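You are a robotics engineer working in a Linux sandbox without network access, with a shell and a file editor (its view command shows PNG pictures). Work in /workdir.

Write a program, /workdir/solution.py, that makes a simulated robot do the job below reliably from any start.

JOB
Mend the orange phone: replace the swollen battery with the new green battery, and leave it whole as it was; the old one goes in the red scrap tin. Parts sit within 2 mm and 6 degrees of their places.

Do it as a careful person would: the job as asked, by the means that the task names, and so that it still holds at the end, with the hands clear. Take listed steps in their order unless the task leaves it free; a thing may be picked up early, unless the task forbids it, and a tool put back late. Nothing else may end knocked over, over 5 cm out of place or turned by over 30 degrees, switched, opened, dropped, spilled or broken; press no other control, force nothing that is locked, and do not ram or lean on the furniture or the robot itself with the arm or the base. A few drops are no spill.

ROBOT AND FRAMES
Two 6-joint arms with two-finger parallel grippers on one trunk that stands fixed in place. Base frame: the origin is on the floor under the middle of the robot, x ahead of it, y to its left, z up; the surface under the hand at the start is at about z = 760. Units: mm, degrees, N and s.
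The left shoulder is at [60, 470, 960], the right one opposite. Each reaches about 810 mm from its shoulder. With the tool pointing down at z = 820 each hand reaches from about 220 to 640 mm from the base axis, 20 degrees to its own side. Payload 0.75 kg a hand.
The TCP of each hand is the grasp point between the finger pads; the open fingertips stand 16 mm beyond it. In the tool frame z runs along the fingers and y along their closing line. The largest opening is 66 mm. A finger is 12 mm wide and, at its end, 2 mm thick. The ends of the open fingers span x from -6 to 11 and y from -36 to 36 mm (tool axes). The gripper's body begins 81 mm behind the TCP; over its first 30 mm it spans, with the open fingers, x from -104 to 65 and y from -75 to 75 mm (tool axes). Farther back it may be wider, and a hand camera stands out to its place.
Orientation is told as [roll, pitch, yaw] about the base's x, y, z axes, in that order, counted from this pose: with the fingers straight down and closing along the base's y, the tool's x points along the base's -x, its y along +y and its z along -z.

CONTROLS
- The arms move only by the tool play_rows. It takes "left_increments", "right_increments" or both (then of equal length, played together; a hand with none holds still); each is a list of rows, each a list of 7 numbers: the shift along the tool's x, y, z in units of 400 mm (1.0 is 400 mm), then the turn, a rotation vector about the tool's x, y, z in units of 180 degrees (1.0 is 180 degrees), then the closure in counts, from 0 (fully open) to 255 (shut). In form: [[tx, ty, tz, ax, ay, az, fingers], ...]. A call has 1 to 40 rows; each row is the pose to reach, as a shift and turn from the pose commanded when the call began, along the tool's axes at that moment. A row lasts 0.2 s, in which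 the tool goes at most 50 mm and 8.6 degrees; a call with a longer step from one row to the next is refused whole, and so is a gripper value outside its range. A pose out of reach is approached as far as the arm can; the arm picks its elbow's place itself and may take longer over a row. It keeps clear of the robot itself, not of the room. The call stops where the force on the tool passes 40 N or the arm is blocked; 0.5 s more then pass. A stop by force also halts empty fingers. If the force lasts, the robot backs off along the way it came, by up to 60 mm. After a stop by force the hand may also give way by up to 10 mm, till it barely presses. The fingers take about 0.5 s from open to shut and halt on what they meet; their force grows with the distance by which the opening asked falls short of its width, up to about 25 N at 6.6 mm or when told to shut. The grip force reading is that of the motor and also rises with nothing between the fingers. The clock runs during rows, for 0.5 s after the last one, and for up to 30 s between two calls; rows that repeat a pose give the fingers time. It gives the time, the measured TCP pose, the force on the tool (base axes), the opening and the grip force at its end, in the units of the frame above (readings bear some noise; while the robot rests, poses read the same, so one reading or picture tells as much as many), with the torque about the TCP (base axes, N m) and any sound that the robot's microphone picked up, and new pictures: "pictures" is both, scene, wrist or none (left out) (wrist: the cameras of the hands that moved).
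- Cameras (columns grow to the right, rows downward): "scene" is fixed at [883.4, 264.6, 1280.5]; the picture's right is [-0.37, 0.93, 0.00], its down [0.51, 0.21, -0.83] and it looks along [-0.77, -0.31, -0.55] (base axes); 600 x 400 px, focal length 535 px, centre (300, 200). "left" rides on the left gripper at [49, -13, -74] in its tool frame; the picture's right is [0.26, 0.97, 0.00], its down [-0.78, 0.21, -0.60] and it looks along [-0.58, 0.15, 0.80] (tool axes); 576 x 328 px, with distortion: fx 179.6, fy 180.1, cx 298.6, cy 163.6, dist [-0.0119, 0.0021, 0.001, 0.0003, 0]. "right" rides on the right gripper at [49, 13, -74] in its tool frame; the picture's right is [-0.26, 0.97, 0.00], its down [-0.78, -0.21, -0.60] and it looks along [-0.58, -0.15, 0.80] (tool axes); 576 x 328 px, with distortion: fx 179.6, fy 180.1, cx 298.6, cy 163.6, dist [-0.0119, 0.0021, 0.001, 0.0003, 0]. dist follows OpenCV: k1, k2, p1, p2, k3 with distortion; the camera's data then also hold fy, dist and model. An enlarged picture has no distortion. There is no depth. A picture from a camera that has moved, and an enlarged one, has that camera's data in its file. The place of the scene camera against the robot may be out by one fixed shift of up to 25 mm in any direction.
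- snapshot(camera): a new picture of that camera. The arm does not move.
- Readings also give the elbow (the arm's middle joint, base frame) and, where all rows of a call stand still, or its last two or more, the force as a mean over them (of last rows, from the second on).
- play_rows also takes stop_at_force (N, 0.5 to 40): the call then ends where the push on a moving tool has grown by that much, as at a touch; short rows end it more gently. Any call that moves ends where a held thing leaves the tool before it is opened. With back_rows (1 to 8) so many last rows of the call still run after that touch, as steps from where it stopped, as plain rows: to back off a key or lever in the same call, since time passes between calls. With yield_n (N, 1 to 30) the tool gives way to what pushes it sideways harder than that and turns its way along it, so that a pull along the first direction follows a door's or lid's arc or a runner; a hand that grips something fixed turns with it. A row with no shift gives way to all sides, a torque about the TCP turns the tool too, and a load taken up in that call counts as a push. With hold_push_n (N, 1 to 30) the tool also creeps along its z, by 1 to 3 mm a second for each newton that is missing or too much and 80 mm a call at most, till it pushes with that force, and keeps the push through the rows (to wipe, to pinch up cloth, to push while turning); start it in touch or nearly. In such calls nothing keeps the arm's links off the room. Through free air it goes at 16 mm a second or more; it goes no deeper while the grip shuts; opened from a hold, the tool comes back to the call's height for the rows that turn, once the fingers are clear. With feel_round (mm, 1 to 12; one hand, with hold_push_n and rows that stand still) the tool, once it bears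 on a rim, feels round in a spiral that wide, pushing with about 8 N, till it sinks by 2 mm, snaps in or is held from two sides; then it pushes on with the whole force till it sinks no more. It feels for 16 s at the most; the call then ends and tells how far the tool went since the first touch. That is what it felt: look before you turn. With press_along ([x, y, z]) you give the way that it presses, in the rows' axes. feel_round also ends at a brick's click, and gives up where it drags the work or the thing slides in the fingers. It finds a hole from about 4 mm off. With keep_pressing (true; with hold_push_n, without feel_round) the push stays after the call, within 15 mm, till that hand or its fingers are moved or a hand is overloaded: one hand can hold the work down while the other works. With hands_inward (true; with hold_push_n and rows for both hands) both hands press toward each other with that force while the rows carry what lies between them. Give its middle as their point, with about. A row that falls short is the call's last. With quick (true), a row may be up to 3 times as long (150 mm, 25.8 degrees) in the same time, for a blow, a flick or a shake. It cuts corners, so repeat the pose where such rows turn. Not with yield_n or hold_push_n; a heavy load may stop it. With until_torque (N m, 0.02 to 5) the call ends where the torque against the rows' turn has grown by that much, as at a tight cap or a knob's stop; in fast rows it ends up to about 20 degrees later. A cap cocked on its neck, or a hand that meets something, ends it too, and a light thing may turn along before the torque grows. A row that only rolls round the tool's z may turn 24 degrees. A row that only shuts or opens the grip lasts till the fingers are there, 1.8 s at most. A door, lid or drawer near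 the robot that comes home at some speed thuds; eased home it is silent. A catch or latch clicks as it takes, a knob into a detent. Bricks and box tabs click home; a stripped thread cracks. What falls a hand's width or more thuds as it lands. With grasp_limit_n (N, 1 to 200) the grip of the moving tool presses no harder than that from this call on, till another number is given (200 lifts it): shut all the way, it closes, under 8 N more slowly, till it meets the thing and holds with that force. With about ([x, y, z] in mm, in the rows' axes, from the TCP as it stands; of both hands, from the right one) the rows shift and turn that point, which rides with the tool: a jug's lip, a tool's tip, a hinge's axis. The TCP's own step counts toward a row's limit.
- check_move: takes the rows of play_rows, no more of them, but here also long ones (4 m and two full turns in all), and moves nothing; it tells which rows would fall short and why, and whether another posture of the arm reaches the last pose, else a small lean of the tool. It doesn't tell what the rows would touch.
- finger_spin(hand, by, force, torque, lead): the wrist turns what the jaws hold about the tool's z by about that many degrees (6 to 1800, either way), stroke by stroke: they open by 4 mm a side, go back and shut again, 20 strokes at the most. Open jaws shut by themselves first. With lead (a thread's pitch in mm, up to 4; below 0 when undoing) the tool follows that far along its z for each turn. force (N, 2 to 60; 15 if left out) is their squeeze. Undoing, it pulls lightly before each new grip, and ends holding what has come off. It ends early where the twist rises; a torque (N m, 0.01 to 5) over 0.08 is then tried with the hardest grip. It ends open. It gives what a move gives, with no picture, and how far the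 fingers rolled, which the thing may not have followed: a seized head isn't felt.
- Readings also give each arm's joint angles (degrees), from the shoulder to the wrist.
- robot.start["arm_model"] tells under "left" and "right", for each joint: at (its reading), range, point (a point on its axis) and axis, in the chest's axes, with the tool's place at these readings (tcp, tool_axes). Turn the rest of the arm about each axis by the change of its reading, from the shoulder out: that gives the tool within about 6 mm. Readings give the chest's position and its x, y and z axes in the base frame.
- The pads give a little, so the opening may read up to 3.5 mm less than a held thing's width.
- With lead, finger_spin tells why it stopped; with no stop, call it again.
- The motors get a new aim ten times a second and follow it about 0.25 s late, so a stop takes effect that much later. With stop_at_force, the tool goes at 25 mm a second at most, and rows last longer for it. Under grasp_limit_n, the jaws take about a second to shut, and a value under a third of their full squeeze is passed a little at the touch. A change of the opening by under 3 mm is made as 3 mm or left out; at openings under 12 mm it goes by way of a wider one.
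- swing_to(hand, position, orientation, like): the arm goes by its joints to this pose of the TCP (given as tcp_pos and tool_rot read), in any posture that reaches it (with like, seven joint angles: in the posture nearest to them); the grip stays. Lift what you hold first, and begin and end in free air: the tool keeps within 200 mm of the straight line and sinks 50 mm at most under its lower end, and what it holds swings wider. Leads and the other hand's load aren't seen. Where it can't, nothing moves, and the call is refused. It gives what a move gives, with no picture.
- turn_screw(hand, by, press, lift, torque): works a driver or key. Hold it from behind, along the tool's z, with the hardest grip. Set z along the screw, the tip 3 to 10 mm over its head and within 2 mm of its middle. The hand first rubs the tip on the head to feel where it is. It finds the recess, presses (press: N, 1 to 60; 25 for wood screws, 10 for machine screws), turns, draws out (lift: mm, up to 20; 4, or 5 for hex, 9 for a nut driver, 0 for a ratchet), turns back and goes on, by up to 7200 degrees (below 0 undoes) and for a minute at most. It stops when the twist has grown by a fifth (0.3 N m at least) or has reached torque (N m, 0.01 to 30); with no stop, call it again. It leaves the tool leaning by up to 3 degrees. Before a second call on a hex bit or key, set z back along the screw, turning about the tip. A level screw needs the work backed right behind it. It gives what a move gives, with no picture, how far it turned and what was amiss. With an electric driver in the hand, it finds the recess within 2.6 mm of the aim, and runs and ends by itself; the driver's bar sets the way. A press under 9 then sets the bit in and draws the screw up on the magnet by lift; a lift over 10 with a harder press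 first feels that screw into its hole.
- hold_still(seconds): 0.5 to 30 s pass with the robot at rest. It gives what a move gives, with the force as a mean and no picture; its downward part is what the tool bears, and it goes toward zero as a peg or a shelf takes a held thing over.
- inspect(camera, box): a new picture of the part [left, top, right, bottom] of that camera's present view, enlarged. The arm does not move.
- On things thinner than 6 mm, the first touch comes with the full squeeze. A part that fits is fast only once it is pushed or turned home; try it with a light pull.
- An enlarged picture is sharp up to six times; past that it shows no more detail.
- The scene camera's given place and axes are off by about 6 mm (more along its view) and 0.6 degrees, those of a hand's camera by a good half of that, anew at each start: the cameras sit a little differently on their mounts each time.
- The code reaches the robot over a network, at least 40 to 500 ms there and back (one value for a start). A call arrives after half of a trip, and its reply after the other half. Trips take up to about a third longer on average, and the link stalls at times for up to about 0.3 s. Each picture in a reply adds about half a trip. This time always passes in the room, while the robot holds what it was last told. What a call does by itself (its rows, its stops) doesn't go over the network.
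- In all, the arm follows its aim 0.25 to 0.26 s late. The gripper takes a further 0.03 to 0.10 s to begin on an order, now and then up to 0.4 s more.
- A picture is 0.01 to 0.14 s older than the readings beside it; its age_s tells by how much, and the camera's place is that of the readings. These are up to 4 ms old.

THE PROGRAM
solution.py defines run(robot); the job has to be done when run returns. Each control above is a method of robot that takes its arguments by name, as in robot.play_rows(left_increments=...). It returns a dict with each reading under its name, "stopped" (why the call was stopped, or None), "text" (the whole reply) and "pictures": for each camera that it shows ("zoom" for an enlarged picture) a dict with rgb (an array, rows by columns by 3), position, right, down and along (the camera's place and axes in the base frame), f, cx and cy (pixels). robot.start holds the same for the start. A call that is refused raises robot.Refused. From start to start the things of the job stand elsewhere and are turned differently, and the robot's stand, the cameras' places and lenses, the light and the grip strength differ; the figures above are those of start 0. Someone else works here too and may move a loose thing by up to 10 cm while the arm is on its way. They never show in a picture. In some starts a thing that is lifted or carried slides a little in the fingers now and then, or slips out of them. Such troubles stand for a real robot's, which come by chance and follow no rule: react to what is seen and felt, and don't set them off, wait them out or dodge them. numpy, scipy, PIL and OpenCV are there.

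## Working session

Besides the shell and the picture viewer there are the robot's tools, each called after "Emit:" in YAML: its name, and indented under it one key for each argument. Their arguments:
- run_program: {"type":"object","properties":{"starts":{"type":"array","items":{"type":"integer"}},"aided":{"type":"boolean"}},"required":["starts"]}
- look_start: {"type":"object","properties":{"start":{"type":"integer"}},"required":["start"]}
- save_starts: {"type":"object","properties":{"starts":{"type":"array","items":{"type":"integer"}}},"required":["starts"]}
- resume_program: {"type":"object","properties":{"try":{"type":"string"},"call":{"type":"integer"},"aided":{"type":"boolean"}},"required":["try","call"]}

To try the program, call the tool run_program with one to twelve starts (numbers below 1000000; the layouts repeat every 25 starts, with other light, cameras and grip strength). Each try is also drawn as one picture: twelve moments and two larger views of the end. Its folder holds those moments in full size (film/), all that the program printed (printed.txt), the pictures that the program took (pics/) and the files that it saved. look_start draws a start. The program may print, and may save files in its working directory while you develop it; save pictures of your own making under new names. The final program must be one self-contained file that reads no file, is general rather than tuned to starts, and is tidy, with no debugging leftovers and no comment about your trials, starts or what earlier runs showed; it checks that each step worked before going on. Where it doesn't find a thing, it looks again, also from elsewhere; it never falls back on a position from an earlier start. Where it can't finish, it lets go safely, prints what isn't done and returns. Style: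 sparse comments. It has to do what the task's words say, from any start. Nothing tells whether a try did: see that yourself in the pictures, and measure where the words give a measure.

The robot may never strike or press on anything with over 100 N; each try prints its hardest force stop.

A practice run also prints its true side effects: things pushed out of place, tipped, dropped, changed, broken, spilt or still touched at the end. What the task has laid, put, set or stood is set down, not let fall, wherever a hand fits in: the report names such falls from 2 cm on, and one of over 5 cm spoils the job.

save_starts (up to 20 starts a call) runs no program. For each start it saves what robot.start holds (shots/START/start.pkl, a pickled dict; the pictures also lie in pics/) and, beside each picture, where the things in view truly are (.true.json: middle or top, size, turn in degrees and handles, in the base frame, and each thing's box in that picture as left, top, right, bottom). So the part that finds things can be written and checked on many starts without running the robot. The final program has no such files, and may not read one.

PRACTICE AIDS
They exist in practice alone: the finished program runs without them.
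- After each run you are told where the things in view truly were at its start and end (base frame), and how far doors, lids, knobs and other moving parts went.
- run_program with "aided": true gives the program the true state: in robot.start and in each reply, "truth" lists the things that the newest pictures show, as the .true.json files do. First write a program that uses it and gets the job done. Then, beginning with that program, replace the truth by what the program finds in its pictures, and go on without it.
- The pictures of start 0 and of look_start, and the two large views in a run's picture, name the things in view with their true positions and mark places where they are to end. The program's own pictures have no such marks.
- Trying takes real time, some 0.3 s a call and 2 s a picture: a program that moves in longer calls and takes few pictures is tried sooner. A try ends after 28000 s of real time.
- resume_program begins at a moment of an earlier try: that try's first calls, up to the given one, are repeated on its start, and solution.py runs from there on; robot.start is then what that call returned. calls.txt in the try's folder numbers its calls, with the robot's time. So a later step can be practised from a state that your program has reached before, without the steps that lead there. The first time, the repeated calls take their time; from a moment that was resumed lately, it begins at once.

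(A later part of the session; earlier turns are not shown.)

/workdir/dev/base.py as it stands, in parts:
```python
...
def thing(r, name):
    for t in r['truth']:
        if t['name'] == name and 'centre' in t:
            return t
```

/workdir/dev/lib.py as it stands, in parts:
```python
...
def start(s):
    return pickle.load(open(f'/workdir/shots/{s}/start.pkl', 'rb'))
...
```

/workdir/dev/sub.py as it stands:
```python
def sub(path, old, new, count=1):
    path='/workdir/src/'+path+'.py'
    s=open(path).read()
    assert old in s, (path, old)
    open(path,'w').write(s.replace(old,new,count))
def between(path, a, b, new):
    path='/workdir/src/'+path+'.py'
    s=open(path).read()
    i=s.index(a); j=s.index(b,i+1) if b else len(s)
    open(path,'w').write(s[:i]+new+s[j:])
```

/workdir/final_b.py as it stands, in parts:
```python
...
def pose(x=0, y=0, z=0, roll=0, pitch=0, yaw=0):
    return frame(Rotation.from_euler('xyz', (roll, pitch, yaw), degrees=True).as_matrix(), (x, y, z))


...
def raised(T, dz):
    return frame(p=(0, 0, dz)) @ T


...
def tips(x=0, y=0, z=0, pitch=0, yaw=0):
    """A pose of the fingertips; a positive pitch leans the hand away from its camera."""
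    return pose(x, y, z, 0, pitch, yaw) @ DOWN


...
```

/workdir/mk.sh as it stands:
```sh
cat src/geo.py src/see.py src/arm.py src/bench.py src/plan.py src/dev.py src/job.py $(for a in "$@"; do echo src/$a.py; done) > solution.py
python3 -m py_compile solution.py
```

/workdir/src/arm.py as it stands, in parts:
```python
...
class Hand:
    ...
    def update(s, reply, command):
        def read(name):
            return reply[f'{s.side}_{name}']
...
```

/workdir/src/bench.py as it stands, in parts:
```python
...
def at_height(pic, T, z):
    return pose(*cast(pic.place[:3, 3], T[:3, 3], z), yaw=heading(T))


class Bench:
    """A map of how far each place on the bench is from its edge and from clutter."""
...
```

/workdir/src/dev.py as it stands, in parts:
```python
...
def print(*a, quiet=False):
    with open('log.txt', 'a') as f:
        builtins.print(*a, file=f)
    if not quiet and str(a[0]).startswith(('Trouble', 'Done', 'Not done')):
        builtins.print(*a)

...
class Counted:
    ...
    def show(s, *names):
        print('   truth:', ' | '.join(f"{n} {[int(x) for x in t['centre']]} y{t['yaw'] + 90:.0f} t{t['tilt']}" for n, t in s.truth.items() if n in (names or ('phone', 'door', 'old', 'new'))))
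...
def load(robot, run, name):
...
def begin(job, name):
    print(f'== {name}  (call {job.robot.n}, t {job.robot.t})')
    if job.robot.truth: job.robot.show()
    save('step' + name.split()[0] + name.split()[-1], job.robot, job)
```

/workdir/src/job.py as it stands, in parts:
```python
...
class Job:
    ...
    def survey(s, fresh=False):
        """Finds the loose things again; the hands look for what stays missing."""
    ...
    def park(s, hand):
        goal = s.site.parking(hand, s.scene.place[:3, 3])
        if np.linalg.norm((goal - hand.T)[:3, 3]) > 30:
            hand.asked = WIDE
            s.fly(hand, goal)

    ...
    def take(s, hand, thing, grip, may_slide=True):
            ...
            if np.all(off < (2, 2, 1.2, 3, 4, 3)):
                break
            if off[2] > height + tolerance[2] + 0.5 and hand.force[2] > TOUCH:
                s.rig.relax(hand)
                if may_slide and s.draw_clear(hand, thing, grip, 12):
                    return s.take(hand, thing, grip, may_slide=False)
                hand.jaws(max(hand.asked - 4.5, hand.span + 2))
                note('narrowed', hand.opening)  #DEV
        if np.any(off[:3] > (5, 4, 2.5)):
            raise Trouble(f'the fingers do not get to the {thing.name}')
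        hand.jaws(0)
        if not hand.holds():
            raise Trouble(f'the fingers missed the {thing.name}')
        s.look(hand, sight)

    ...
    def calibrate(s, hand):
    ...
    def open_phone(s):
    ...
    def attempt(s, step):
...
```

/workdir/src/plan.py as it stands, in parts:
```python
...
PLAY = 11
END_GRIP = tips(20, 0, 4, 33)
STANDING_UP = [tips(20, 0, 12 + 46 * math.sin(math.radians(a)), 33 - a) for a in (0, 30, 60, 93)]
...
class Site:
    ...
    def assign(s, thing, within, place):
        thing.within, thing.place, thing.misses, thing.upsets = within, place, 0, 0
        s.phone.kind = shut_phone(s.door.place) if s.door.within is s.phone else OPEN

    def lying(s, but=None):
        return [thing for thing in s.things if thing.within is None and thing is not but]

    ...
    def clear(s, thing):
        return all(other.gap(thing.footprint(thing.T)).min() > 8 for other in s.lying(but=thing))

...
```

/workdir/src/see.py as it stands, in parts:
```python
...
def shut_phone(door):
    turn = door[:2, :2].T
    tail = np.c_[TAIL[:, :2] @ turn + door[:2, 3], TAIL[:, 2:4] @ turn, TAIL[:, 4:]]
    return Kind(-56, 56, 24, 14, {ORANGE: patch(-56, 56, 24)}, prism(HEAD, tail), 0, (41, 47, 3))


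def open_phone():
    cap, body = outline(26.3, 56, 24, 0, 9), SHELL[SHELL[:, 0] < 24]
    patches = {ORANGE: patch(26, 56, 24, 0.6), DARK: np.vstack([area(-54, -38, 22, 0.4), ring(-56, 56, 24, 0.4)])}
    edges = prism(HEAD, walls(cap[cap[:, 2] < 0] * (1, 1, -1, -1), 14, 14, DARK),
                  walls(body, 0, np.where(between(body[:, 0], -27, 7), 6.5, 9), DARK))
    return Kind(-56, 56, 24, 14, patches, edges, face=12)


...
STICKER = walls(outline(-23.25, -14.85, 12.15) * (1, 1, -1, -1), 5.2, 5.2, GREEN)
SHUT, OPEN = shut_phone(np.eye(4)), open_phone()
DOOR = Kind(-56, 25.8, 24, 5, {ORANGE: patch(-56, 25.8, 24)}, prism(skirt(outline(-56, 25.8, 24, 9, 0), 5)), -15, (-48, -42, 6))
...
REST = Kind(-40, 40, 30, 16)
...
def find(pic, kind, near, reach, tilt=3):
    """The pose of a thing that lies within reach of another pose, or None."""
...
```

View /workdir/pics/m.png

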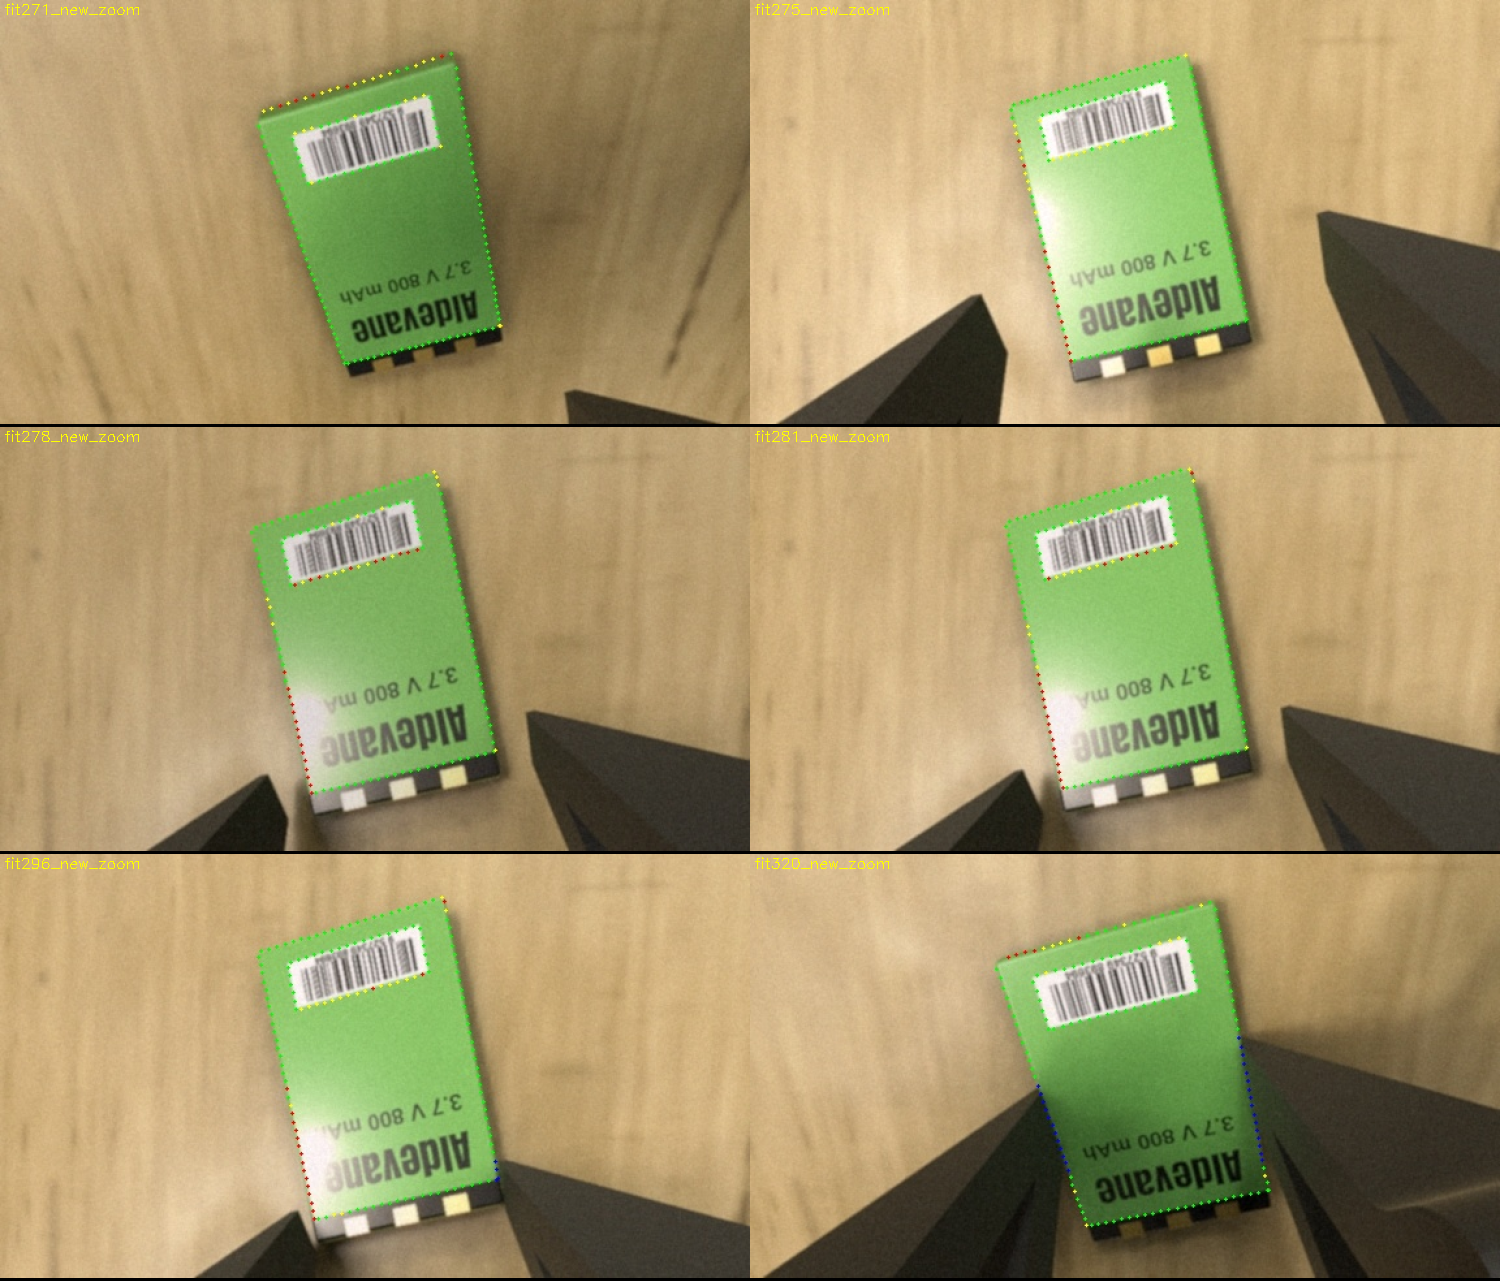

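```bash
cd /workdir && for r in runs/069_start147 runs/069_start153 runs/069_start158 runs/069_start148 runs/068*; do echo $r; grep calibration $r/log.txt; grep -B1 -E "zoom (new|old) .*tip \[ ?(1[7-9]|2[0-9])\.[0-9]? +-?[0-9.]+ +[0-7]\.[0-9]? " $r/log.txt | head -14; done
```

```text
runs/069_start147
   left calibration [ 0.1 2.8 0.3 -0.1 0.2 -0.2] 1.0
   right calibration [ 1.5 2.4 -1.5 -0.1 0.3 -0. ] 1.0
   right settled 2 [ 0.7 -1.2 1.6] [-0.3 -0.1 0.2] F [0.6 1.7 9.6]
   #161 right zoom old at [ 476.2 -282. 754.4 -0.7 1.4 119.6] tip [20.9 -1.3 5.5 -0.3 33.5 0.1] 0.9
--
   right settled 5 [ 2.8 -0.9 1.3] [0. 0.1 0.4] F [-1.8 5.6 8.3]
   #170 right zoom old at [ 476.3 -281.9 754.3 -0.8 1.3 119.6] tip [22.7 -0.8 5.4 0. 33. 0.2] 0.92
--
   right settled 3 [-2.2 -0.2 1.6] [-0.2 -0.4 -0. ] F [-1.2 -1.7 7.2]
   #177 right zoom old at [ 477. -281.6 754.7 -0.9 1.3 118.7] tip [17.8 0.9 5.3 -0.3 33.3 0.8] 0.92
--
   right settled 1 [-1.1 0.3 1.1] [ 0.1 0. -0.1] F [-3.4 -2.5 8.5]
   #182 right zoom old at [ 477.1 -281.5 754.5 -0.9 1.4 118.8] tip [18.9 0.3 5.3 -0.2 32.9 -0.3] 0.92
   narrowed 35.6
   #186 right zoom old at [ 476.9 -281.7 754.5 -0.9 1.4 119.1] tip [19. 0.2 5.3 -0.1 32.8 -0.8] 0.92
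--
runs/069_start153
   left calibration [-1.1 -0.2 1.4 -0.1 0.3 -0.1] 0.97
   right calibration [-1.1 1.6 -1.9 0.2 0.3 -0.1] 1.0
   left settled 4 [-0.6 1. 0.8] [-0.2 -0.1 0.1] F [ 2.5 -2.4 7.4]
   #154 left zoom old at [ 495.4 245.5 763.8 -0.6 0.9 -121.8] tip [19.5 -0.2 4.6 0.2 33.3 -0.1] 1.0
   #156 left zoom old at [ 495.1 245.4 763.9 -0.5 0.8 -122.1] tip [19.8 -0.2 4.4 0.1 33.4 0.1] 0.97
--
   right settled 1 [ 0.3 -0.3 0.5] [-0. 0.1 -0.1] F [ 1. -0.5 4.4]
   #252 right zoom new at [ 419.2 -150.8 757.3 0.9 0.6 -44. ] tip [20.5 -0.4 4.4 -0.1 33. -0.2] 0.99
   #254 right zoom new at [ 419.2 -150.6 757.4 0.9 0.6 -44. ] tip [20.5 0.1 4.2 0. 33.2 -0.3] 1.0
--
   right settled 11 [-2.1 -1. 0.1] [-0.1 0. -1.1] F [ 2.1 4. -2.5]
   #315 right zoom new at [ 432.7 -158.7 757.7 -0.9 -0.6 131.9] tip [18. -1.7 4.7 -0.4 33.2 -0.6] 0.95
   right settled 2 [-0.7 -0.3 0.2] [-0. 0.2 0.1] F [ 2.6 2.6 -1.6]
   #318 right zoom new at [ 432.9 -158.7 757.7 -0.8 -0.8 132. ] tip [19.4 -0.1 4. 0.1 33.1 0.1] 0.95
   #320 right zoom new at [ 432.4 -159.2 758. -0.8 -0.9 131.7] tip [19.5 0.2 3.8 0.3 33.3 0.5] 1.0
runs/069_start158
   left calibration [-1.3 0.1 5. 0.3 -0.1 -0. ] 0.76
   right calibration [ 1.5 -0.9 -0.5 0.2 0.1 -0.1] 1.0
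   left settled 4 [ 1. -0. 0.2] [-0. -0.1 0.1] F [ 2.2 -0.8 -2. ]
   #160 left zoom old at [ 452.8 268.7 749.3 1.1 -0.6 -121.8] tip [21.5 0.3 4.3 -0.2 33.2 0.1] 1.0
   #162 left zoom old at [ 453.5 268.6 750. 1.3 -0.8 -120.7] tip [21.8 -0.6 4.1 -0.4 33.4 -1.2] 1.0
--
   right settled 1 [-0.4 -0.5 0.1] [-0. 0.1 -0.1] F [ 0.6 -0.1 3.1]
   #302 right zoom new at [ 338.9 -166.1 758.9 0.4 0.6 -62.4] tip [19.7 -0.3 4.2 -0.2 33. -0.1] 0.97
   #304 right zoom new at [ 339. -166.1 758.8 0.4 0.6 -62.7] tip [19.9 0.1 4.1 -0.1 33. 0. ] 0.97
--
   right settled 3 [-0.4 0.8 -0.4] [-0.3 -0.1 -0.4] F [ 0.5 0.5 -1.9]
   #355 right zoom new at [ 338.7 -158.7 758.8 0.5 0.6 -63.9] tip [19.8 1.3 4. -0. 32.7 -0.6] 1.0
   #357 right zoom new at [ 339.5 -158. 758.8 0.6 0.6 -62.9] tip [20.2 0.3 4. 0. 32.6 -1.4] 0.99
runs/069_start148
   left calibration [ 1.6 -2.3 -0.2 -0. -0. 0. ] 0.94
   right calibration [-6.2 1.3 -1.8 0. 0.2 0.1] 1.0
   left settled 1 [-2. -3.2 0.2] [0.6 0. 0.5] F [-7.7 5.3 10.6]
   #184 left zoom old at [382.8 306.9 755.3 0. 0.7 -99.4] tip [18.2 -3.3 4.5 -0.2 33.5 0.3] 0.99
   left settled 0 [-1.9 -3.1 0.4] [0.5 0.1 0.4] F [-10.9 6.9 13.4]
   #186 left zoom old at [382.8 307. 755.2 -0. 0.7 -99.4] tip [18.2 -3.1 4.5 -0.3 33.4 0.2] 0.99
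   left settled 0 [-1.8 -2.7 0.6] [0.5 0.2 0.4] F [-12.6 8. 17.5]
   #188 left zoom old at [383. 307. 755.2 0. 0.8 -99.4] tip [18.2 -2.8 4.6 -0.4 33.4 0.3] 1.0
   left settled 0 [-1.6 -2.6 0.5] [0.5 0.2 0.5] F [-17. 10.4 19.9]
   #190 left zoom old at [383. 306.8 755.1 0. 0.8 -99.4] tip [18.2 -2.6 4.5 -0.4 33.4 0.3] 0.98
   #192 left zoom old at [386.5 305.6 755.2 0.1 0.7 -99. ] tip [18.8 -0.2 4.3 0.1 32.8 -1.2] 1.0
--
   right settled 1 [0.8 0.5 2.7] [-0.5 0.3 0.4] F [-3.9 -1. 9.7]
   #281 right zoom new at [ 453.8 -183.1 755.8 0. 0.3 108.2] tip [21.8 0.6 7.2 0.5 33.5 0.7] 0.89
--
   right settled 2 [ 3.7 -0.3 3.4] [ 0.4 -0.1 0.8] F [-3.9 0.2 7.7]
runs/068_start146
   left calibration [-2.1 0.7 1.7 0. 0. -0.1] 1.0
   right calibration [ 5.6 0.4 -4.3 -0.1 0.2 -0.1] 1.0
   left settled 3 [-1.2 -1. 1.5] [-0.1 -0. -0.1] F [-0.9 0.5 6.1]
   #63 left zoom new at [323.6 9.4 760.2 1.3 -0.5 29.6] tip [19.4 -1.1 5.2 -0.4 33.1 -0. ] 0.99
   #65 left zoom new at [323.8 8.6 759.5 1.5 -0.5 29. ] tip [20.1 -0.1 4.6 -0.6 33.2 0.5] 1.0
--
   left settled 3 [ 0.4 -1.5 1.2] [-0.2 -0.1 0.1] F [ 3.6 -2.8 7.3]
   #130 left zoom new at [332.1 8.5 759.2 1.5 -0.5 31.7] tip [20.6 -0.8 5.1 -0.5 33.6 0.6] 0.99
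   #132 left zoom new at [331.8 8.6 759.2 1.7 -0.6 31.8] tip [20.9 -0.2 4.8 -0.5 33.5 0.3] 0.97
--
   left settled 2 [-0.4 -1.8 3.4] [-0.2 0.1 0.4] F [ 2.7 -2.4 11.7]
   #200 left zoom new at [372.8 20. 759.6 1.5 -0.4 34.7] tip [19.9 -1.8 7.7 -0.4 33.2 0.2] 1.0
--
   left settled 9 [ 0.1 -1.6 1.1] [-0.7 -0.5 -0.1] F [ 1.5 -3.5 6.6]
   #230 left zoom new at [377.2 11. 759.7 1.4 -0.3 34.9] tip [20.3 -1.4 5. -0.9 33.1 -0.1] 0.99
   #232 left zoom new at [377.3 10.5 760.1 1.6 -0.3 33.9] tip [20.9 -0.1 4.7 -1. 33. 0.7] 0.99
runs/068_start158
   left calibration [-1. 0.3 4.2 0.1 0. 0. ] 0.76
   right calibration [ 1.5 -0.9 -0.5 0.2 0.1 -0.1] 1.0
```

```bash
cd /workdir && python3 - <<'E'
exec(open('/workdir/dev/sub.py').read())
sub('job',"        if np.any(off[:3] > (5, 4, 2.5)):","        if np.any(off[:3] > (5, 4, 4 if thing.within is None and s.site.clear(thing) else 2.5)):")
sub('plan',"END_GRIP = tips(20, 0, 4, 33)","END_GRIP = tips(20, 0, 4.5, 33)")
E
cat src/x9.py src/x7.py; tail -22 runs/059_start203/calls.txt; cat runs/059_start203/printed.txt; ls runs/059_start203
```

```text
def run(robot):
    robot = Counted(robot)
    job = Job(robot)
    for name, step in [('find the things', job.get_ready), ('take off the door', job.open_phone)]:
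        begin(job, name)
        if not job.attempt(step):
            print('Not done')
            return
    job.park(job.visit(job.phone))
    robot.show()
    print('Done.')


_call = Rig.call
def _deaf(s, control, **arguments):
    before = s.catches
    reply = _call(s, control, **arguments)
    if s.catches > before and before >= 0:
        note('IGNORED SNAP')
        s.catches = before
    return reply
Rig.call = _deaf
366 620.8 s play_rows
367 621.1 s snapshot
368 625.4 s play_rows
369 625.7 s snapshot
370 629.0 s play_rows
371 633.6 s play_rows
372 634.0 s snapshot
373 634.7 s inspect
374 639.4 s play_rows
375 639.7 s snapshot
376 647.5 s play_rows
377 647.9 s snapshot
378 648.6 s inspect
379 655.4 s play_rows
380 655.7 s snapshot
381 660.0 s play_rows
382 660.3 s snapshot
383 663.6 s play_rows
384 668.4 s play_rows
385 668.7 s snapshot
386 669.5 s inspect
387 674.3 s play_rows
Trouble: stopped in row 4 (right hand): the held thing left the tool; the commanded pose is now the measured one
Trouble: the phone is not where it was
Trouble: the fingers do not get to the phone
Trouble: the phone is not where it was
Trouble: the phone is not where it was
Trouble: the phone is not where it was
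Trouble: the phone is not where it was
Trouble: the phone is not where it was
Trouble: the phone is not where it was
Trouble: the phone is not where it was
Trouble: the phone is not where it was
Trouble: the phone is not where it was
Trouble: the phone is not where it was
Trouble: the phone is not where it was
Not done: put the phone back
calls.txt
film
film.png
pics
printed.txt
solution.py
```

Emit:
save_starts:
  starts: [203]

```text
shots/203: start.pkl, pics/000_scene.true.json, pics/000_right.true.json, pics/000_left.true.json
```

```bash
cd /workdir && cat > src/x14.py <<'E'


def run(robot):
    now = robot.start
    robot = Counted(robot, 289)
    robot.start = pickle.load(open('/workdir/shots/203/start.pkl', 'rb'))
    job = Job(robot)
    for h in job.hands:
        h.update(now, None)
    site = job.site
    for thing in (job.phone, job.new, job.tin):
        T = find(job.scene, thing.kind, thing.T, 330)
        thing.T, thing.misses = at_height(job.scene, T, thing.T[2, 3]), 0
    site.rest.T = raised(job.new.T, -REST.top)
    site.bench = Bench(job.scene, site.lying())
    job.home = job.phone.T
    site.assign(job.new, job.phone, job.new.seat)
    site.assign(job.old, job.tin, pose(z=4))
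    job.rig.catches = 1
    job.phone.misses = 1
    job.survey()
    for hand in job.hands:
        job.calibrate(hand)
        job.park(hand)
    for name, step in [('refit the door', job.close_phone), ('put the phone back', job.put_back)]:
        begin(job, name)
        if not job.attempt(step):
            print('Not done:', name)
            return
    robot.show()
    print('Done.')
E
sh mk.sh x14; sed -n 280,295p runs/059_start203/calls.txt
```

```text
280 431.1 s play_rows
281 432.1 s play_rows
282 433.1 s play_rows
283 434.2 s play_rows
284 434.6 s inspect
285 436.3 s play_rows
286 437.5 s play_rows
287 439.4 s play_rows
288 441.0 s play_rows
289 445.8 s play_rows
290 446.1 s snapshot
291 447.8 s snapshot
292 455.9 s play_rows
293 456.3 s snapshot
294 457.1 s inspect
295 459.1 s play_rows
```

Emit:
resume_program:
  try: "059_start203"
  call: 289
  aided: true

```text
start 203: the program ran to its end; ended at 690 s after 146 calls; force stops 0; side effects: none; picture: runs/071_start203/film.png
truly, at the start (base frame, mm): orange phone middle [378.0, -152.0, 767.0], turned -83.0 degrees; new green battery middle [411.0, -50.0, 779.0], turned -75.0 degrees; orange battery door middle [363.0, -154.0, 772.0], turned -83.0 degrees; red scrap tin top [451.0, 126.0, 764.0], turned -44.0 degrees; red scrap tin middle [451.0, 126.0, 771.0], turned -44.0 degrees; battery rest middle [411.0, -50.0, 768.0], turned -75.0 degrees; cross-head screwdriver middle [662.0, -130.0, 765.0], turned -2.0 degrees; cleaning brush middle [670.0, -195.0, 768.0], turned 0.0 degrees; star screwdriver middle [662.0, -102.0, 765.0], turned 1.0 degrees; flat screwdriver middle [662.0, -74.0, 765.0], turned 4.0 degrees; scrap circuit board middle [663.0, 155.0, 765.0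], turned -87.0 degrees; small steel dish middle [700.0, -275.0, 774.0], turned -90.0 degrees; scrap tray middle [660.0, 210.0, 775.0], turned -87.0 degrees; scrap circuit board middle [660.0, 211.0, 765.0], turned -87.0 degrees; plastic pry tool middle [660.0, -35.0, 762.0], turned 2.0 degrees; black test lead plug middle [645.0, -474.0, 797.0], turned -90.0 degrees
truly, at the end (base frame, mm): orange phone middle [377.0, -140.0, 767.0], turned -82.0 degrees; new green battery middle [367.0, -142.0, 769.0], turned -82.0 degrees; orange battery door middle [362.0, -142.0, 772.0], turned -82.0 degrees; swollen battery middle [451.0, 125.0, 767.0], turned 136.0 degrees; red scrap tin top [451.0, 126.0, 764.0], turned -44.0 degrees; battery rest middle [411.0, -50.0, 768.0], turned -75.0 degrees; red scrap tin middle [451.0, 126.0, 771.0], turned -44.0 degrees; cleaning brush middle [670.0, -195.0, 768.0], turned 0.0 degrees; cross-head screwdriver middle [662.0, -130.0, 765.0], turned -2.0 degrees; star screwdriver middle [662.0, -102.0, 765.0], turned 1.0 degrees; flat screwdriver middle [662.0, -74.0, 765.0], turned 4.0 degrees; small steel dish middle [700.0, -275.0, 774.0], turned -90.0 degrees; plastic pry tool middle [660.0, -35.0, 762.0], turned 2.0 degrees; black test lead middle [710.0, -382.0, 765.0]; loudspeaker middle [770.0, -230.0, 762.0], turned -90.0 degrees; red test lead plug middle [645.0, -506.0, 797.0], turned -90.0 degrees
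Done.
```

```bash
cd /workdir && cut -c1-200 runs/071_start203/log.txt | head -90
```

```text
   #290 scene phone MOVED to [ 348.2 72.3 760.5 0.6 0.1 -104.2] from [ 376.4 -137.8 760. 0. 0. 7.2] 0
   left calibration [-1. -5.1 5.3 0.2 0.1 -0.2] 0.59
   left calibration [ 1.7 -3.1 -2. -0.2 -0.1 0.2] 1.0
   right calibration [ 2.7 1.7 -1.2 0.2 0.2 0. ] 1.0
== refit the door  (call 298, t 469.4)
   truth: phone [351, 56, 767] y252 t0 | door [356, 72, 771] y258 t0 | old [451, 125, 767] y226 t0
CHECKPOINT steprefitdoor 298
   #301 left wide phone at [ 353.3 57.9 759.8 0.4 -0.3 -108.7] tip [-15.3 -11. 62.4 -0.3 1. 4.2] [[0.94, 0.58]]
   GAUGE [-1.2 0.4 0. -0. 0. 6.3] 0.55 0.99
   #302 left zoom phone at [ 354. 57.1 759.8 0.7 1.1 -110. ] tip [-17. -11.9 62. -0.7 -0.3 5.5] 0.99
   left skew [-0.8 1. -0. ] lift -0.01
   misfit [-1.2 0.4 0. -0. 0. 6.3]
   #305 right wide phone at [ 351.2 58.2 760.7 0.3 0.6 -107.6] tip [30.7 4.6 56.3 1.1 32. -1.4] [[0.95, 0.91]]
   #306 right zoom phone at [ 351.2 58.3 761. 0.3 0.2 -107.6] tip [31.1 4.6 55.9 1.1 32.4 -1.4] 0.99
   right skew [-0.1 0.4 0. ] lift -0.87
   right settled 2 [-0.4 1. 1. ] [ 0.2 -0.2 -0.3] F [-0.5 -1.9 0.9]
   #310 right zoom phone at [ 351. 58.6 760. -0.1 -0.2 -107.7] tip [30.1 1. 21. 0.3 32.4 -0.1] 0.99
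   right settled 5 [-0.4 -0.6 0.1] [-0. -0. 0.1] F [ 2.2 3. -2.4]
   #316 right zoom phone at [ 350.8 58.7 759.6 -0.2 -0.4 -107.5] tip [29.6 -0.5 3.8 0.1 32.2 0. ] 0.99
   #318 right zoom phone at [ 350.4 59. 759.7 -0.1 -0.6 -108. ] tip [29.7 -0.1 3.8 0.1 32.3 0.2] 0.99
   #323 left wide phone at [ 348.2 53.2 759.1 0.5 -0.4 -110.7] tip [ -16.5 -3.7 56.2 0.9 20.7 -171. ] [[0.91, 0.88]]
   #324 left zoom phone at [ 348.2 52.9 759.1 0.2 0.2 -110.8] tip [ -17.3 -4. 56. 0.7 21.4 -171. ] 0.98
   left skew [-0.9 1.3 -0. ] lift 0.88
   left settled 1 [ 1. -0.3 -0.2] [ 0.4 -0.1 -0.2] F [-2.4 2.4 0.2]
   #327 left zoom phone at [ 347.6 53. 759.7 0.1 0.1 -110.9] tip [ -10.3 0.1 20.1 0.2 20.7 -173.7] 0.98
   left settled 2 [-0.7 -0.3 -0.2] [-0.2 -0.2 -0. ] F [ 0.1 -0.2 1.4]
   #330 left zoom phone at [ 347.4 52.9 759.7 0.2 0.1 -111. ] tip [ -8.7 0.1 10. -0.2 21.2 -173.6] 0.97
   #332 left zoom phone at [ 347.4 52.7 759.6 0.2 0.1 -110.8] tip [ -8.7 -0.4 9.7 -0.1 21.2 -173.7] 0.98
   pull 0.08 [ 2.3 -4.2 -5.8] 7.54 at [350.1 60.7 769.5] holder [339.5 28.8 763.5] [ 1.1 2.7 21.5] 0
#335 t532.0 left at [350.8  60.  771.9] lag [-3.9  4.9 -9. ] F [ 3.  -4.1 -3.5] q [ 47.6  35.9  94.9  25.3  39.4 103.7] aim [-0.1 -0.8 -0.5  0.6  0.1  0.5] open 47.1 ['heard: pop']
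#335 t532.0 right at [339.4  28.8 763.5] lag [19.  19.6 41.8] F [ 2.1  3.5 18.9] q [ 58.   40.1  93.2  24.9  17.2 143.7] aim [ 0.2  3.4  1.7  2.5  0.9 -2.2] open 47.4 ['heard: pop']
   pull 25.35 [ 0.2 -0.2 -2.1] 2.12 at [350.2 62.9 794.7] holder [339.3 28.8 763.5] [ 1.4 1.5 18.4] -1
   #346 left held door at [ 381.4 252.6 802.9 0.6 -0. -135.4] tip [ -6.8 0. 1.5 -0. 21. 180. ] 0.91
   left lowered 4 [ 1. -0.1 12. -0.3 -0.2 -0. ] F [-1.5 1.7 8.8]
   #356 left wide door at [ 380. 251. 758.9 -0.4 -0. -135.2] tip [ -6.4 -0.2 61.8 -0.8 20.9 179.2] [[0.98, 1.0]]
   #357 left zoom door at [ 380. 251. 759. -0.7 -0.5 -135.1] tip [ -5.9 -0.6 61.8 -1.2 20.4 179. ] 1.0
   fetch door left [ -8. 0. 2.4 0. 20. 180. ] 0.04
   #360 left wide door at [ 380.2 251.1 759. -0.4 -0.1 -135.4] tip [ -7.9 -2.2 48.9 0.3 20.4 179.8] [[0.99, 1.0]]
   #361 left zoom door at [ 380.1 251.1 759. -0.8 -0.5 -135.3] tip [ -7.6 -2.5 48.9 -0.1 20. 179.6] 1.0
   left settled 2 [-0.2 0.4 -1.2] [-0.1 -0.1 -0.2] F [-0.8 1.1 -1.3]
   #365 left zoom door at [ 380. 250.5 759.1 -0.8 -0.4 -135.4] tip [ -8.4 -0.7 9.6 -0.1 20. 179.8] 0.93
   left settled 2 [-0.5 -0.9 -0. ] [-0. -0.1 0.1] F [-1.1 -0.9 2.2]
   #368 left zoom door at [ 380.1 250.3 759.3 -0.8 -0.4 -135.3] tip [ -7.6 0.6 2.3 -0.1 20. -180. ] 0.99
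   #370 left zoom door at [ 380.6 249.9 759.3 -0.8 -0.5 -135.3] tip [ -7.5 -0. 2.3 -0.2 20.1 179.8] 0.92
   #373 left held door at [ 419.5 41.8 796. 0.1 0.4 -111.3] tip [ -7.4 0. 2.1 -0. 20. 179.9] 0.86
   #373 left wide phone at [ 349.1 54.3 759. 0.8 -0.2 -109.3] tip [-18.7 71.4 38.2 0.7 19.4 178.1] [[0.57, 0.87]]
   #374 left held door at [ 419.5 41.7 795.8 0.1 0.2 -111.2] tip [ -7.5 0. 2.2 -0. 19.9 179.8] 0.89
   #374 left zoom phone at [ 349. 54.2 758.8 0.8 -0.2 -109.2] tip [-18.7 71.4 38.4 0.7 19.4 178. ] 0.98
   left settled 2 [ 0.4 1.3 -1.5] [ 0. 0.2 -0. ] F [ 0.6 0.4 -3.2]
   #380 left held door at [ 348.7 58. 775.4 0.6 -0. -109.3] tip [ -7.5 -0. 2.1 0. 20. 179.8] 0.91
   #380 left zoom phone at [ 347.4 51.7 759.2 0.7 -0.3 -109.8] tip [ -13.8 -0.7 18.4 0.2 19.8 -179.6] 0.99
   left settled 7 [-0.1 -0. 0.2] [-0.4 -0.2 0.4] F [ 1.4 -2.7 -2.9]
   #388 left held door at [ 347.8 53.2 772.4 1. -0.6 -109.4] tip [ -7.5 0. 2.2 0. 20. 179.8] 0.91
   #388 left zoom phone at [ 347.4 51.1 759. 0.7 -0.3 -109.9] tip [ -9.5 -0.2 15.6 -0.4 20.3 -179.8] 1.0
   left lowered 5 [ 0.6 -1. 4. -0. 0.2 0.7] F [-0.5 -0.3 6.3]
   #395 left held door at [ 348.2 50.8 769. 0.6 -0.9 -109.1] tip [ -7.3 0. 2.2 -0. 19.5 179.8] 0.91
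   #395 left zoom phone at [ 348. 50.2 759. 0.6 -0.4 -109.7] tip [ -7.9 0. 12.2 0.1 20. -179.6] 1.0
   misfit [-0.6 0.1 1.1 -0.1 -0.5 0.6]
   press [350.5 57.9 771.1] [ 0.8 -1.6 9.2] 0
   press [350.4 58.1 770.9] [ 0.7 -1.7 12.3] 0
#398 t625.5 left at [350.2  58.3 769.9] lag [ 6.1 -9.2 20.8] F [ 1.  -2.1 15.8] q [ 47.5  37.2  92.5  24.5  42.3 100.2] aim [-0.1  2.1  0.4 -0.6  0.2  0.1] open 47.1 ['heard: snap']
   press [350.2 58.3 769.9] [ 1. -2.1 15.8] 1
   #402 left zoom phone at [ 347.8 52. 759. 0.5 -0.3 -109.3] tip [-11.1 -1.9 58.1 -0.4 19.2 179.1] 1.0
   misfit [0. 0. 0. 0. 0. 0.]
== put the phone back  (call 403, t 636.1)
   truth: phone [350, 53, 767] y253 t0 | door [354, 68, 772] y253 t0 | old [451, 125, 767] y226 t0 | new [353, 63, 769] y253 t0
CHECKPOINT stepputback 403
   misfit [0. 0. 0. 0. 0. 0.]
   phone to [ 376.4 -137.8 760. 0. 0. 7.2]
   fetch phone right [ 0. 0. 3.4 0. -10. 180. ] 1.35
   #406 right wide phone at [ 348.8 53.1 759.4 0.1 -0.1 -106.9] tip [ 1.6 1.6 55.8 -1.5 -9.9 178.2] [[0.88, 1.0]]
   #407 right zoom phone at [ 348.8 53. 759.3 -0. -0.3 -106.9] tip [ 1.7 1.6 55.8 -1.6 -10.1 178.2] 1.0
   right skew [0.2 0.2 0. ] lift -0.22
   right settled 2 [-0. 0.8 -2.6] [0. 0.2 0.2] F [-2.4 -4.2 1.4]
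   #411 right zoom phone at [ 349.3 53.3 759.5 0. 0.2 -106.9] tip [ 0.1 -1.1 17.9 0.2 -9.8 -179.9] 0.98
   right settled 3 [-0.1 0.8 -0.7] [-0. 0.1 0.1] F [ 2.4 3.1 -0.7]
   #415 right zoom phone at [ 349. 53.3 759.6 0. 0.2 -106.9] tip [ 0.1 -0.5 2.6 0.1 -9.9 -179.9] 0.98
   #417 right zoom phone at [ 348.9 53.3 759.7 0.1 0.2 -107.2] tip [ 0.1 -0. 2.6 0. -9.8 -179.8] 0.99
   #420 right held phone at [ 381.9 -137.1 807.4 0.4 -1.5 7.4] tip [ 0.1 -0.1 2.6 0. -9.8 -179.8] 0.95
   right lowered 7 [-0.6 0.1 11.3 0.1 0.2 0.2] F [-3.3 -2.7 8.8]
   #433 right wide phone at [ 377.8 -139.1 760.2 -0.4 0.4 7.9] tip [ 3.3 -0.1 66.4 -0.7 -8. -179.9] [[0.91, 0.96]]
   #434 right zoom phone at [ 377.8 -139.1 760.1 -0.2 0.2 8. ] tip [ 3.5 0.1 66.4 -0.5 -8.2 -179.9] 1.0
   right skew [0.4 0.1 0. ] lift -0.3
   misfit [0. 0. 0. 0. 0. 0.]
   truth: phone [377, -140, 767] y8 t0 | door [362, -142, 772] y8 t0 | old [451, 125, 767] y226 t0 | new [367, -142, 769] y8 t0
Done.
```

```bash
cd /workdir && python3 - <<'E'
exec(open('/workdir/dev/sub.py').read())
sub('see',"def open_phone():","def bare_phone():")
sub('see',"shut_phone(np.eye(4)), open_phone()","shut_phone(np.eye(4)), bare_phone()")
E
cp -r src src_v071; sh mk.sh x13; cat src/x8.py
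```

```text
_play = Rig.play
_rng = np.random.default_rng()
_drops = {}
_job = []
_init = Job.__init__
def _keep(s, robot):
    _init(s, robot)
    _job.append(s)
Job.__init__ = _keep
def _dropping(s, paths, hold=0):
    job = _job[-1]
    for h, p in paths.items():
        thing = job.site.held(h)
        if thing and h.holds() and len(p) > 2 and thing.T[2, 3] > BENCH + 22 and np.linalg.norm((p[-1] - p[0])[:2, 3]) > 25 and p[-1][2, 3] > BENCH + 22:
            key = (thing.name, job.old.within is job.tin)
            if _drops.get(key, 0) < (1 if thing is job.phone else 2) and _rng.random() < (0.3 if thing is job.phone else 0.7):
                def hemmed(T):
                    A = T @ thing.place
                    sole = apply(level(A), thing.kind.sole) * (1, 1, 0) + (0, 0, BENCH)
                    return min(o.gap(sole).min() for o in job.site.lying()) < 6
                ks = [k for k in range(len(p)) if hemmed(p[k])] or list(range(len(p)))
                k = ks[_rng.integers(len(ks))]
                _drops[key] = _drops.get(key, 0) + 1
                _play(s, {h: p[:k + 1]}, 2)
                h.asked = min(h.opening + 8, WIDE)
                _play(s, {h: [h.command]}, 4)
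                h.jaws(0)
                s.call('snapshot', camera='scene')
                print('DROPPED', thing.name)
                raise Trouble('injected drop of the ' + thing.name)
    return _play(s, paths, hold)
Rig.play = _dropping
```

Emit:
run_program:
  starts: [148,149,150,151]
  aided: true

```text
start 148: the program ran to its end; ended at 756 s after 533 calls; force stops 0; side effects: none; picture: runs/072_start148/film.png
truly, at the start (base frame, mm): orange phone middle [454.0, 95.0, 767.0], turned -79.0 degrees; new green battery middle [479.0, -75.0, 779.0], turned -75.0 degrees; orange battery door middle [439.0, 92.0, 772.0], turned -79.0 degrees; red scrap tin top [456.0, 226.0, 764.0], turned -96.0 degrees; red scrap tin middle [456.0, 226.0, 771.0], turned -96.0 degrees; battery rest middle [479.0, -75.0, 768.0], turned -75.0 degrees; scrap circuit board middle [707.0, 267.0, 765.0], turned -87.0 degrees; scrap tray middle [710.0, 210.0, 775.0], turned -87.0 degrees; scrap circuit board middle [710.0, 211.0, 765.0], turned -87.0 degrees; scrap circuit board middle [713.0, 155.0, 765.0], turned -87.0 degrees; star screwdriver middle [712.0, -102.0, 765.0], turned 1.0 degrees; cross-head screwdriver middle [712.0, -130.0, 765.0], turned -2.0 degrees; flat screwdriver middle [712.0, -74.0, 765.0], turned 4.0 degrees
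truly, at the end (base frame, mm): 
truly, parts that move: kitchen scale tare button slides from 0 (shut) to 2 (open) mm: -0 at the start, -0 to -0 on the way, -0 at the end
Trouble: injected flip of the swollen battery
Trouble: injected flip of the new battery
Trouble: the new battery lay upside down
Done.

start 149: the program ran to its end; ended at 808 s after 556 calls; force stops 1, the hardest at 62 N; side effects: none; picture: runs/072_start149/film.png
truly, at the start (base frame, mm): orange phone middle [350.0, -36.0, 767.0], turned -90.0 degrees; new green battery middle [488.0, 154.0, 779.0], turned -86.0 degrees; orange battery door middle [335.0, -36.0, 772.0], turned -90.0 degrees; red scrap tin top [361.0, 150.0, 764.0], turned -170.0 degrees; red scrap tin middle [361.0, 150.0, 771.0], turned -170.0 degrees; battery rest middle [488.0, 154.0, 768.0], turned -86.0 degrees; flat screwdriver middle [612.0, 26.0, 765.0], turned 4.0 degrees; plastic pry tool middle [610.0, 65.0, 762.0], turned 2.0 degrees; star screwdriver middle [612.0, -2.0, 765.0], turned 1.0 degrees; scrap circuit board middle [613.0, 255.0, 765.0], turned -87.0 degrees; cross-head screwdriver middle [612.0, -30.0, 765.0], turned -2.0 degrees; scrap tray middle [610.0, 310.0, 775.0], turned -87.0 degrees; scrap circuit board middle [610.0, 311.0, 765.0], turned -87.0 degrees; cleaning brush middle [620.0, -95.0, 768.0], turned 0.0 degrees; scrap circuit board middle [607.0, 367.0, 765.0], turned -87.0 degrees
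truly, at the end (base frame, mm): 
truly, parts that move: multimeter dial turns from 0 (shut) to 100 (open) degrees: 0 at the start, 0 to 0 on the way, 0 at the end; kitchen scale tare button slides from 0 (shut) to 2 (open) mm: -0 at the start, -0 to -0 on the way, -0 at the end
Trouble: injected flip of the swollen battery
Trouble: the fingers do not get to the swollen battery
Trouble: stopped in row 1 (left hand): the force on the tool passed its limit at 62 N (the readings are from after the stop); the commanded pose is now the measured one
Trouble: injected flip of the new battery
Trouble: the new battery lay upside down
Done.

start 150: the program ran to its end; ended at 739 s after 495 calls; force stops 0; side effects: none; picture: runs/072_start150/film.png
truly, at the start (base frame, mm): orange phone middle [422.0, 54.0, 767.0], turned -109.0 degrees; new green battery middle [419.0, -74.0, 779.0], turned -59.0 degrees; orange battery door middle [408.0, 59.0, 772.0], turned -109.0 degrees; red scrap tin top [437.0, 191.0, 764.0], turned -97.0 degrees; red scrap tin middle [437.0, 191.0, 771.0], turned -97.0 degrees; battery rest middle [419.0, -74.0, 768.0], turned -59.0 degrees; scrap circuit board middle [607.0, 267.0, 765.0], turned -87.0 degrees; scrap tray middle [610.0, 210.0, 775.0], turned -87.0 degrees; scrap circuit board middle [610.0, 211.0, 765.0], turned -87.0 degrees; scrap circuit board middle [613.0, 155.0, 765.0], turned -87.0 degrees; cross-head screwdriver middle [612.0, -130.0, 765.0], turned -2.0 degrees; star screwdriver middle [612.0, -102.0, 765.0], turned 1.0 degrees; flat screwdriver middle [612.0, -74.0, 765.0], turned 4.0 degrees; cleaning brush middle [620.0, -195.0, 768.0], turned 0.0 degrees; plastic pry tool middle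 [610.0, -35.0, 762.0], turned 2.0 degrees; small steel dish middle [650.0, -275.0, 774.0], turned -90.0 degrees
truly, at the end (base frame, mm): orange phone middle [424.0, 54.0, 767.0], turned -109.0 degrees; orange battery door middle [409.0, 59.0, 772.0], turned -108.0 degrees; swollen battery middle [436.0, 192.0, 767.0], turned -157.0 degrees; red scrap tin top [437.0, 191.0, 764.0], turned -97.0 degrees; red scrap tin middle [437.0, 191.0, 771.0], turned -97.0 degrees; battery rest middle [419.0, -74.0, 768.0], turned -59.0 degrees; cross-head screwdriver middle [612.0, -130.0, 765.0], turned -2.0 degrees; scrap circuit board middle [607.0, 267.0, 765.0], turned -87.0 degrees; cleaning brush middle [620.0, -195.0, 768.0], turned 0.0 degrees; star screwdriver middle [612.0, -102.0, 765.0], turned 1.0 degrees; scrap tray middle [610.0, 210.0, 775.0], turned -87.0 degrees; scrap circuit board middle [610.0, 211.0, 765.0], turned -87.0 degrees; flat screwdriver middle [612.0, -74.0, 765.0], turned 4.0 degrees; scrap circuit board middle [613.0, 155.0, 765.0], turned -87.0 degrees; small steel dish middle [650.0, -275.0, 774.0], turned -90.0 degrees; plastic pry tool middle [610.0, -35.0, 762.0], turned 2.0 degrees
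truly, parts that move: kitchen scale tare button slides from 0 (shut) to 2 (open) mm: -0 at the start, -0 to -0 on the way, -0 at the end
Trouble: injected flip of the swollen battery
Trouble: the swollen battery lies elsewhere
Trouble: injected flip of the new battery
Trouble: the new battery lay upside down
Done.

start 151: the program ran to its end; ended at 678 s after 514 calls; force stops 0; side effects: none; picture: runs/072_start151/film.png
truly, at the start (base frame, mm): orange phone middle [401.0, 51.0, 767.0], turned -93.0 degrees; new green battery middle [378.0, -91.0, 779.0], turned -107.0 degrees; orange battery door middle [386.0, 52.0, 772.0], turned -93.0 degrees; red scrap tin top [416.0, 177.0, 764.0], turned 42.0 degrees; battery rest middle [378.0, -91.0, 768.0], turned -107.0 degrees; red scrap tin middle [416.0, 177.0, 771.0], turned 42.0 degrees; cross-head screwdriver middle [662.0, -130.0, 765.0], turned -2.0 degrees; star screwdriver middle [662.0, -102.0, 765.0], turned 1.0 degrees; flat screwdriver middle [662.0, -74.0, 765.0], turned 4.0 degrees; cleaning brush middle [670.0, -195.0, 768.0], turned 0.0 degrees; plastic pry tool middle [660.0, -35.0, 762.0], turned 2.0 degrees; scrap tray middle [660.0, 210.0, 775.0], turned -87.0 degrees; scrap circuit board middle [660.0, 211.0, 765.0], turned -87.0 degrees; scrap circuit board middle [663.0, 155.0, 765.0], turned -87.0 degrees; small steel dish middle [700.0, -275.0, 774.0], turned -90.0 degrees; scrap circuit board middle [657.0, 267.0, 765.0], turned -87.0 degrees
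truly, at the end (base frame, mm): orange phone middle [403.0, 50.0, 767.0], turned -93.0 degrees; orange battery door middle [388.0, 51.0, 772.0], turned -93.0 degrees; swollen battery middle [418.0, 179.0, 767.0], turned 162.0 degrees; red scrap tin top [416.0, 177.0, 764.0], turned 42.0 degrees; red scrap tin middle [416.0, 177.0, 771.0], turned 42.0 degrees; battery rest middle [378.0, -91.0, 768.0], turned -107.0 degrees; scrap tray middle [660.0, 210.0, 775.0], turned -87.0 degrees; scrap circuit board middle [660.0, 211.0, 765.0], turned -87.0 degrees; scrap circuit board middle [657.0, 267.0, 765.0], turned -87.0 degrees; scrap circuit board middle [663.0, 155.0, 765.0], turned -87.0 degrees; plastic pry tool middle [660.0, -35.0, 762.0], turned 2.0 degrees; flat screwdriver middle [662.0, -74.0, 765.0], turned 4.0 degrees; cleaning brush middle [670.0, -195.0, 768.0], turned 0.0 degrees; cross-head screwdriver middle [662.0, -130.0, 765.0], turned -2.0 degrees; kitchen scale tare button middle [814.0, 145.0, 779.0], slid to -0.0 (shut 0.0, open 2.0); star screwdriver middle [662.0, -102.0, 765.0], turned 1.0 degrees
truly, parts that move: kitchen scale tare button slides from 0 (shut) to 2 (open) mm: -0 at the start, -0 to -0 on the way, -0 at the end
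Trouble: the swollen battery lies elsewhere
Trouble: injected flip of the swollen battery
Trouble: injected flip of the new battery
Trouble: the new battery lay upside down
Done.
```

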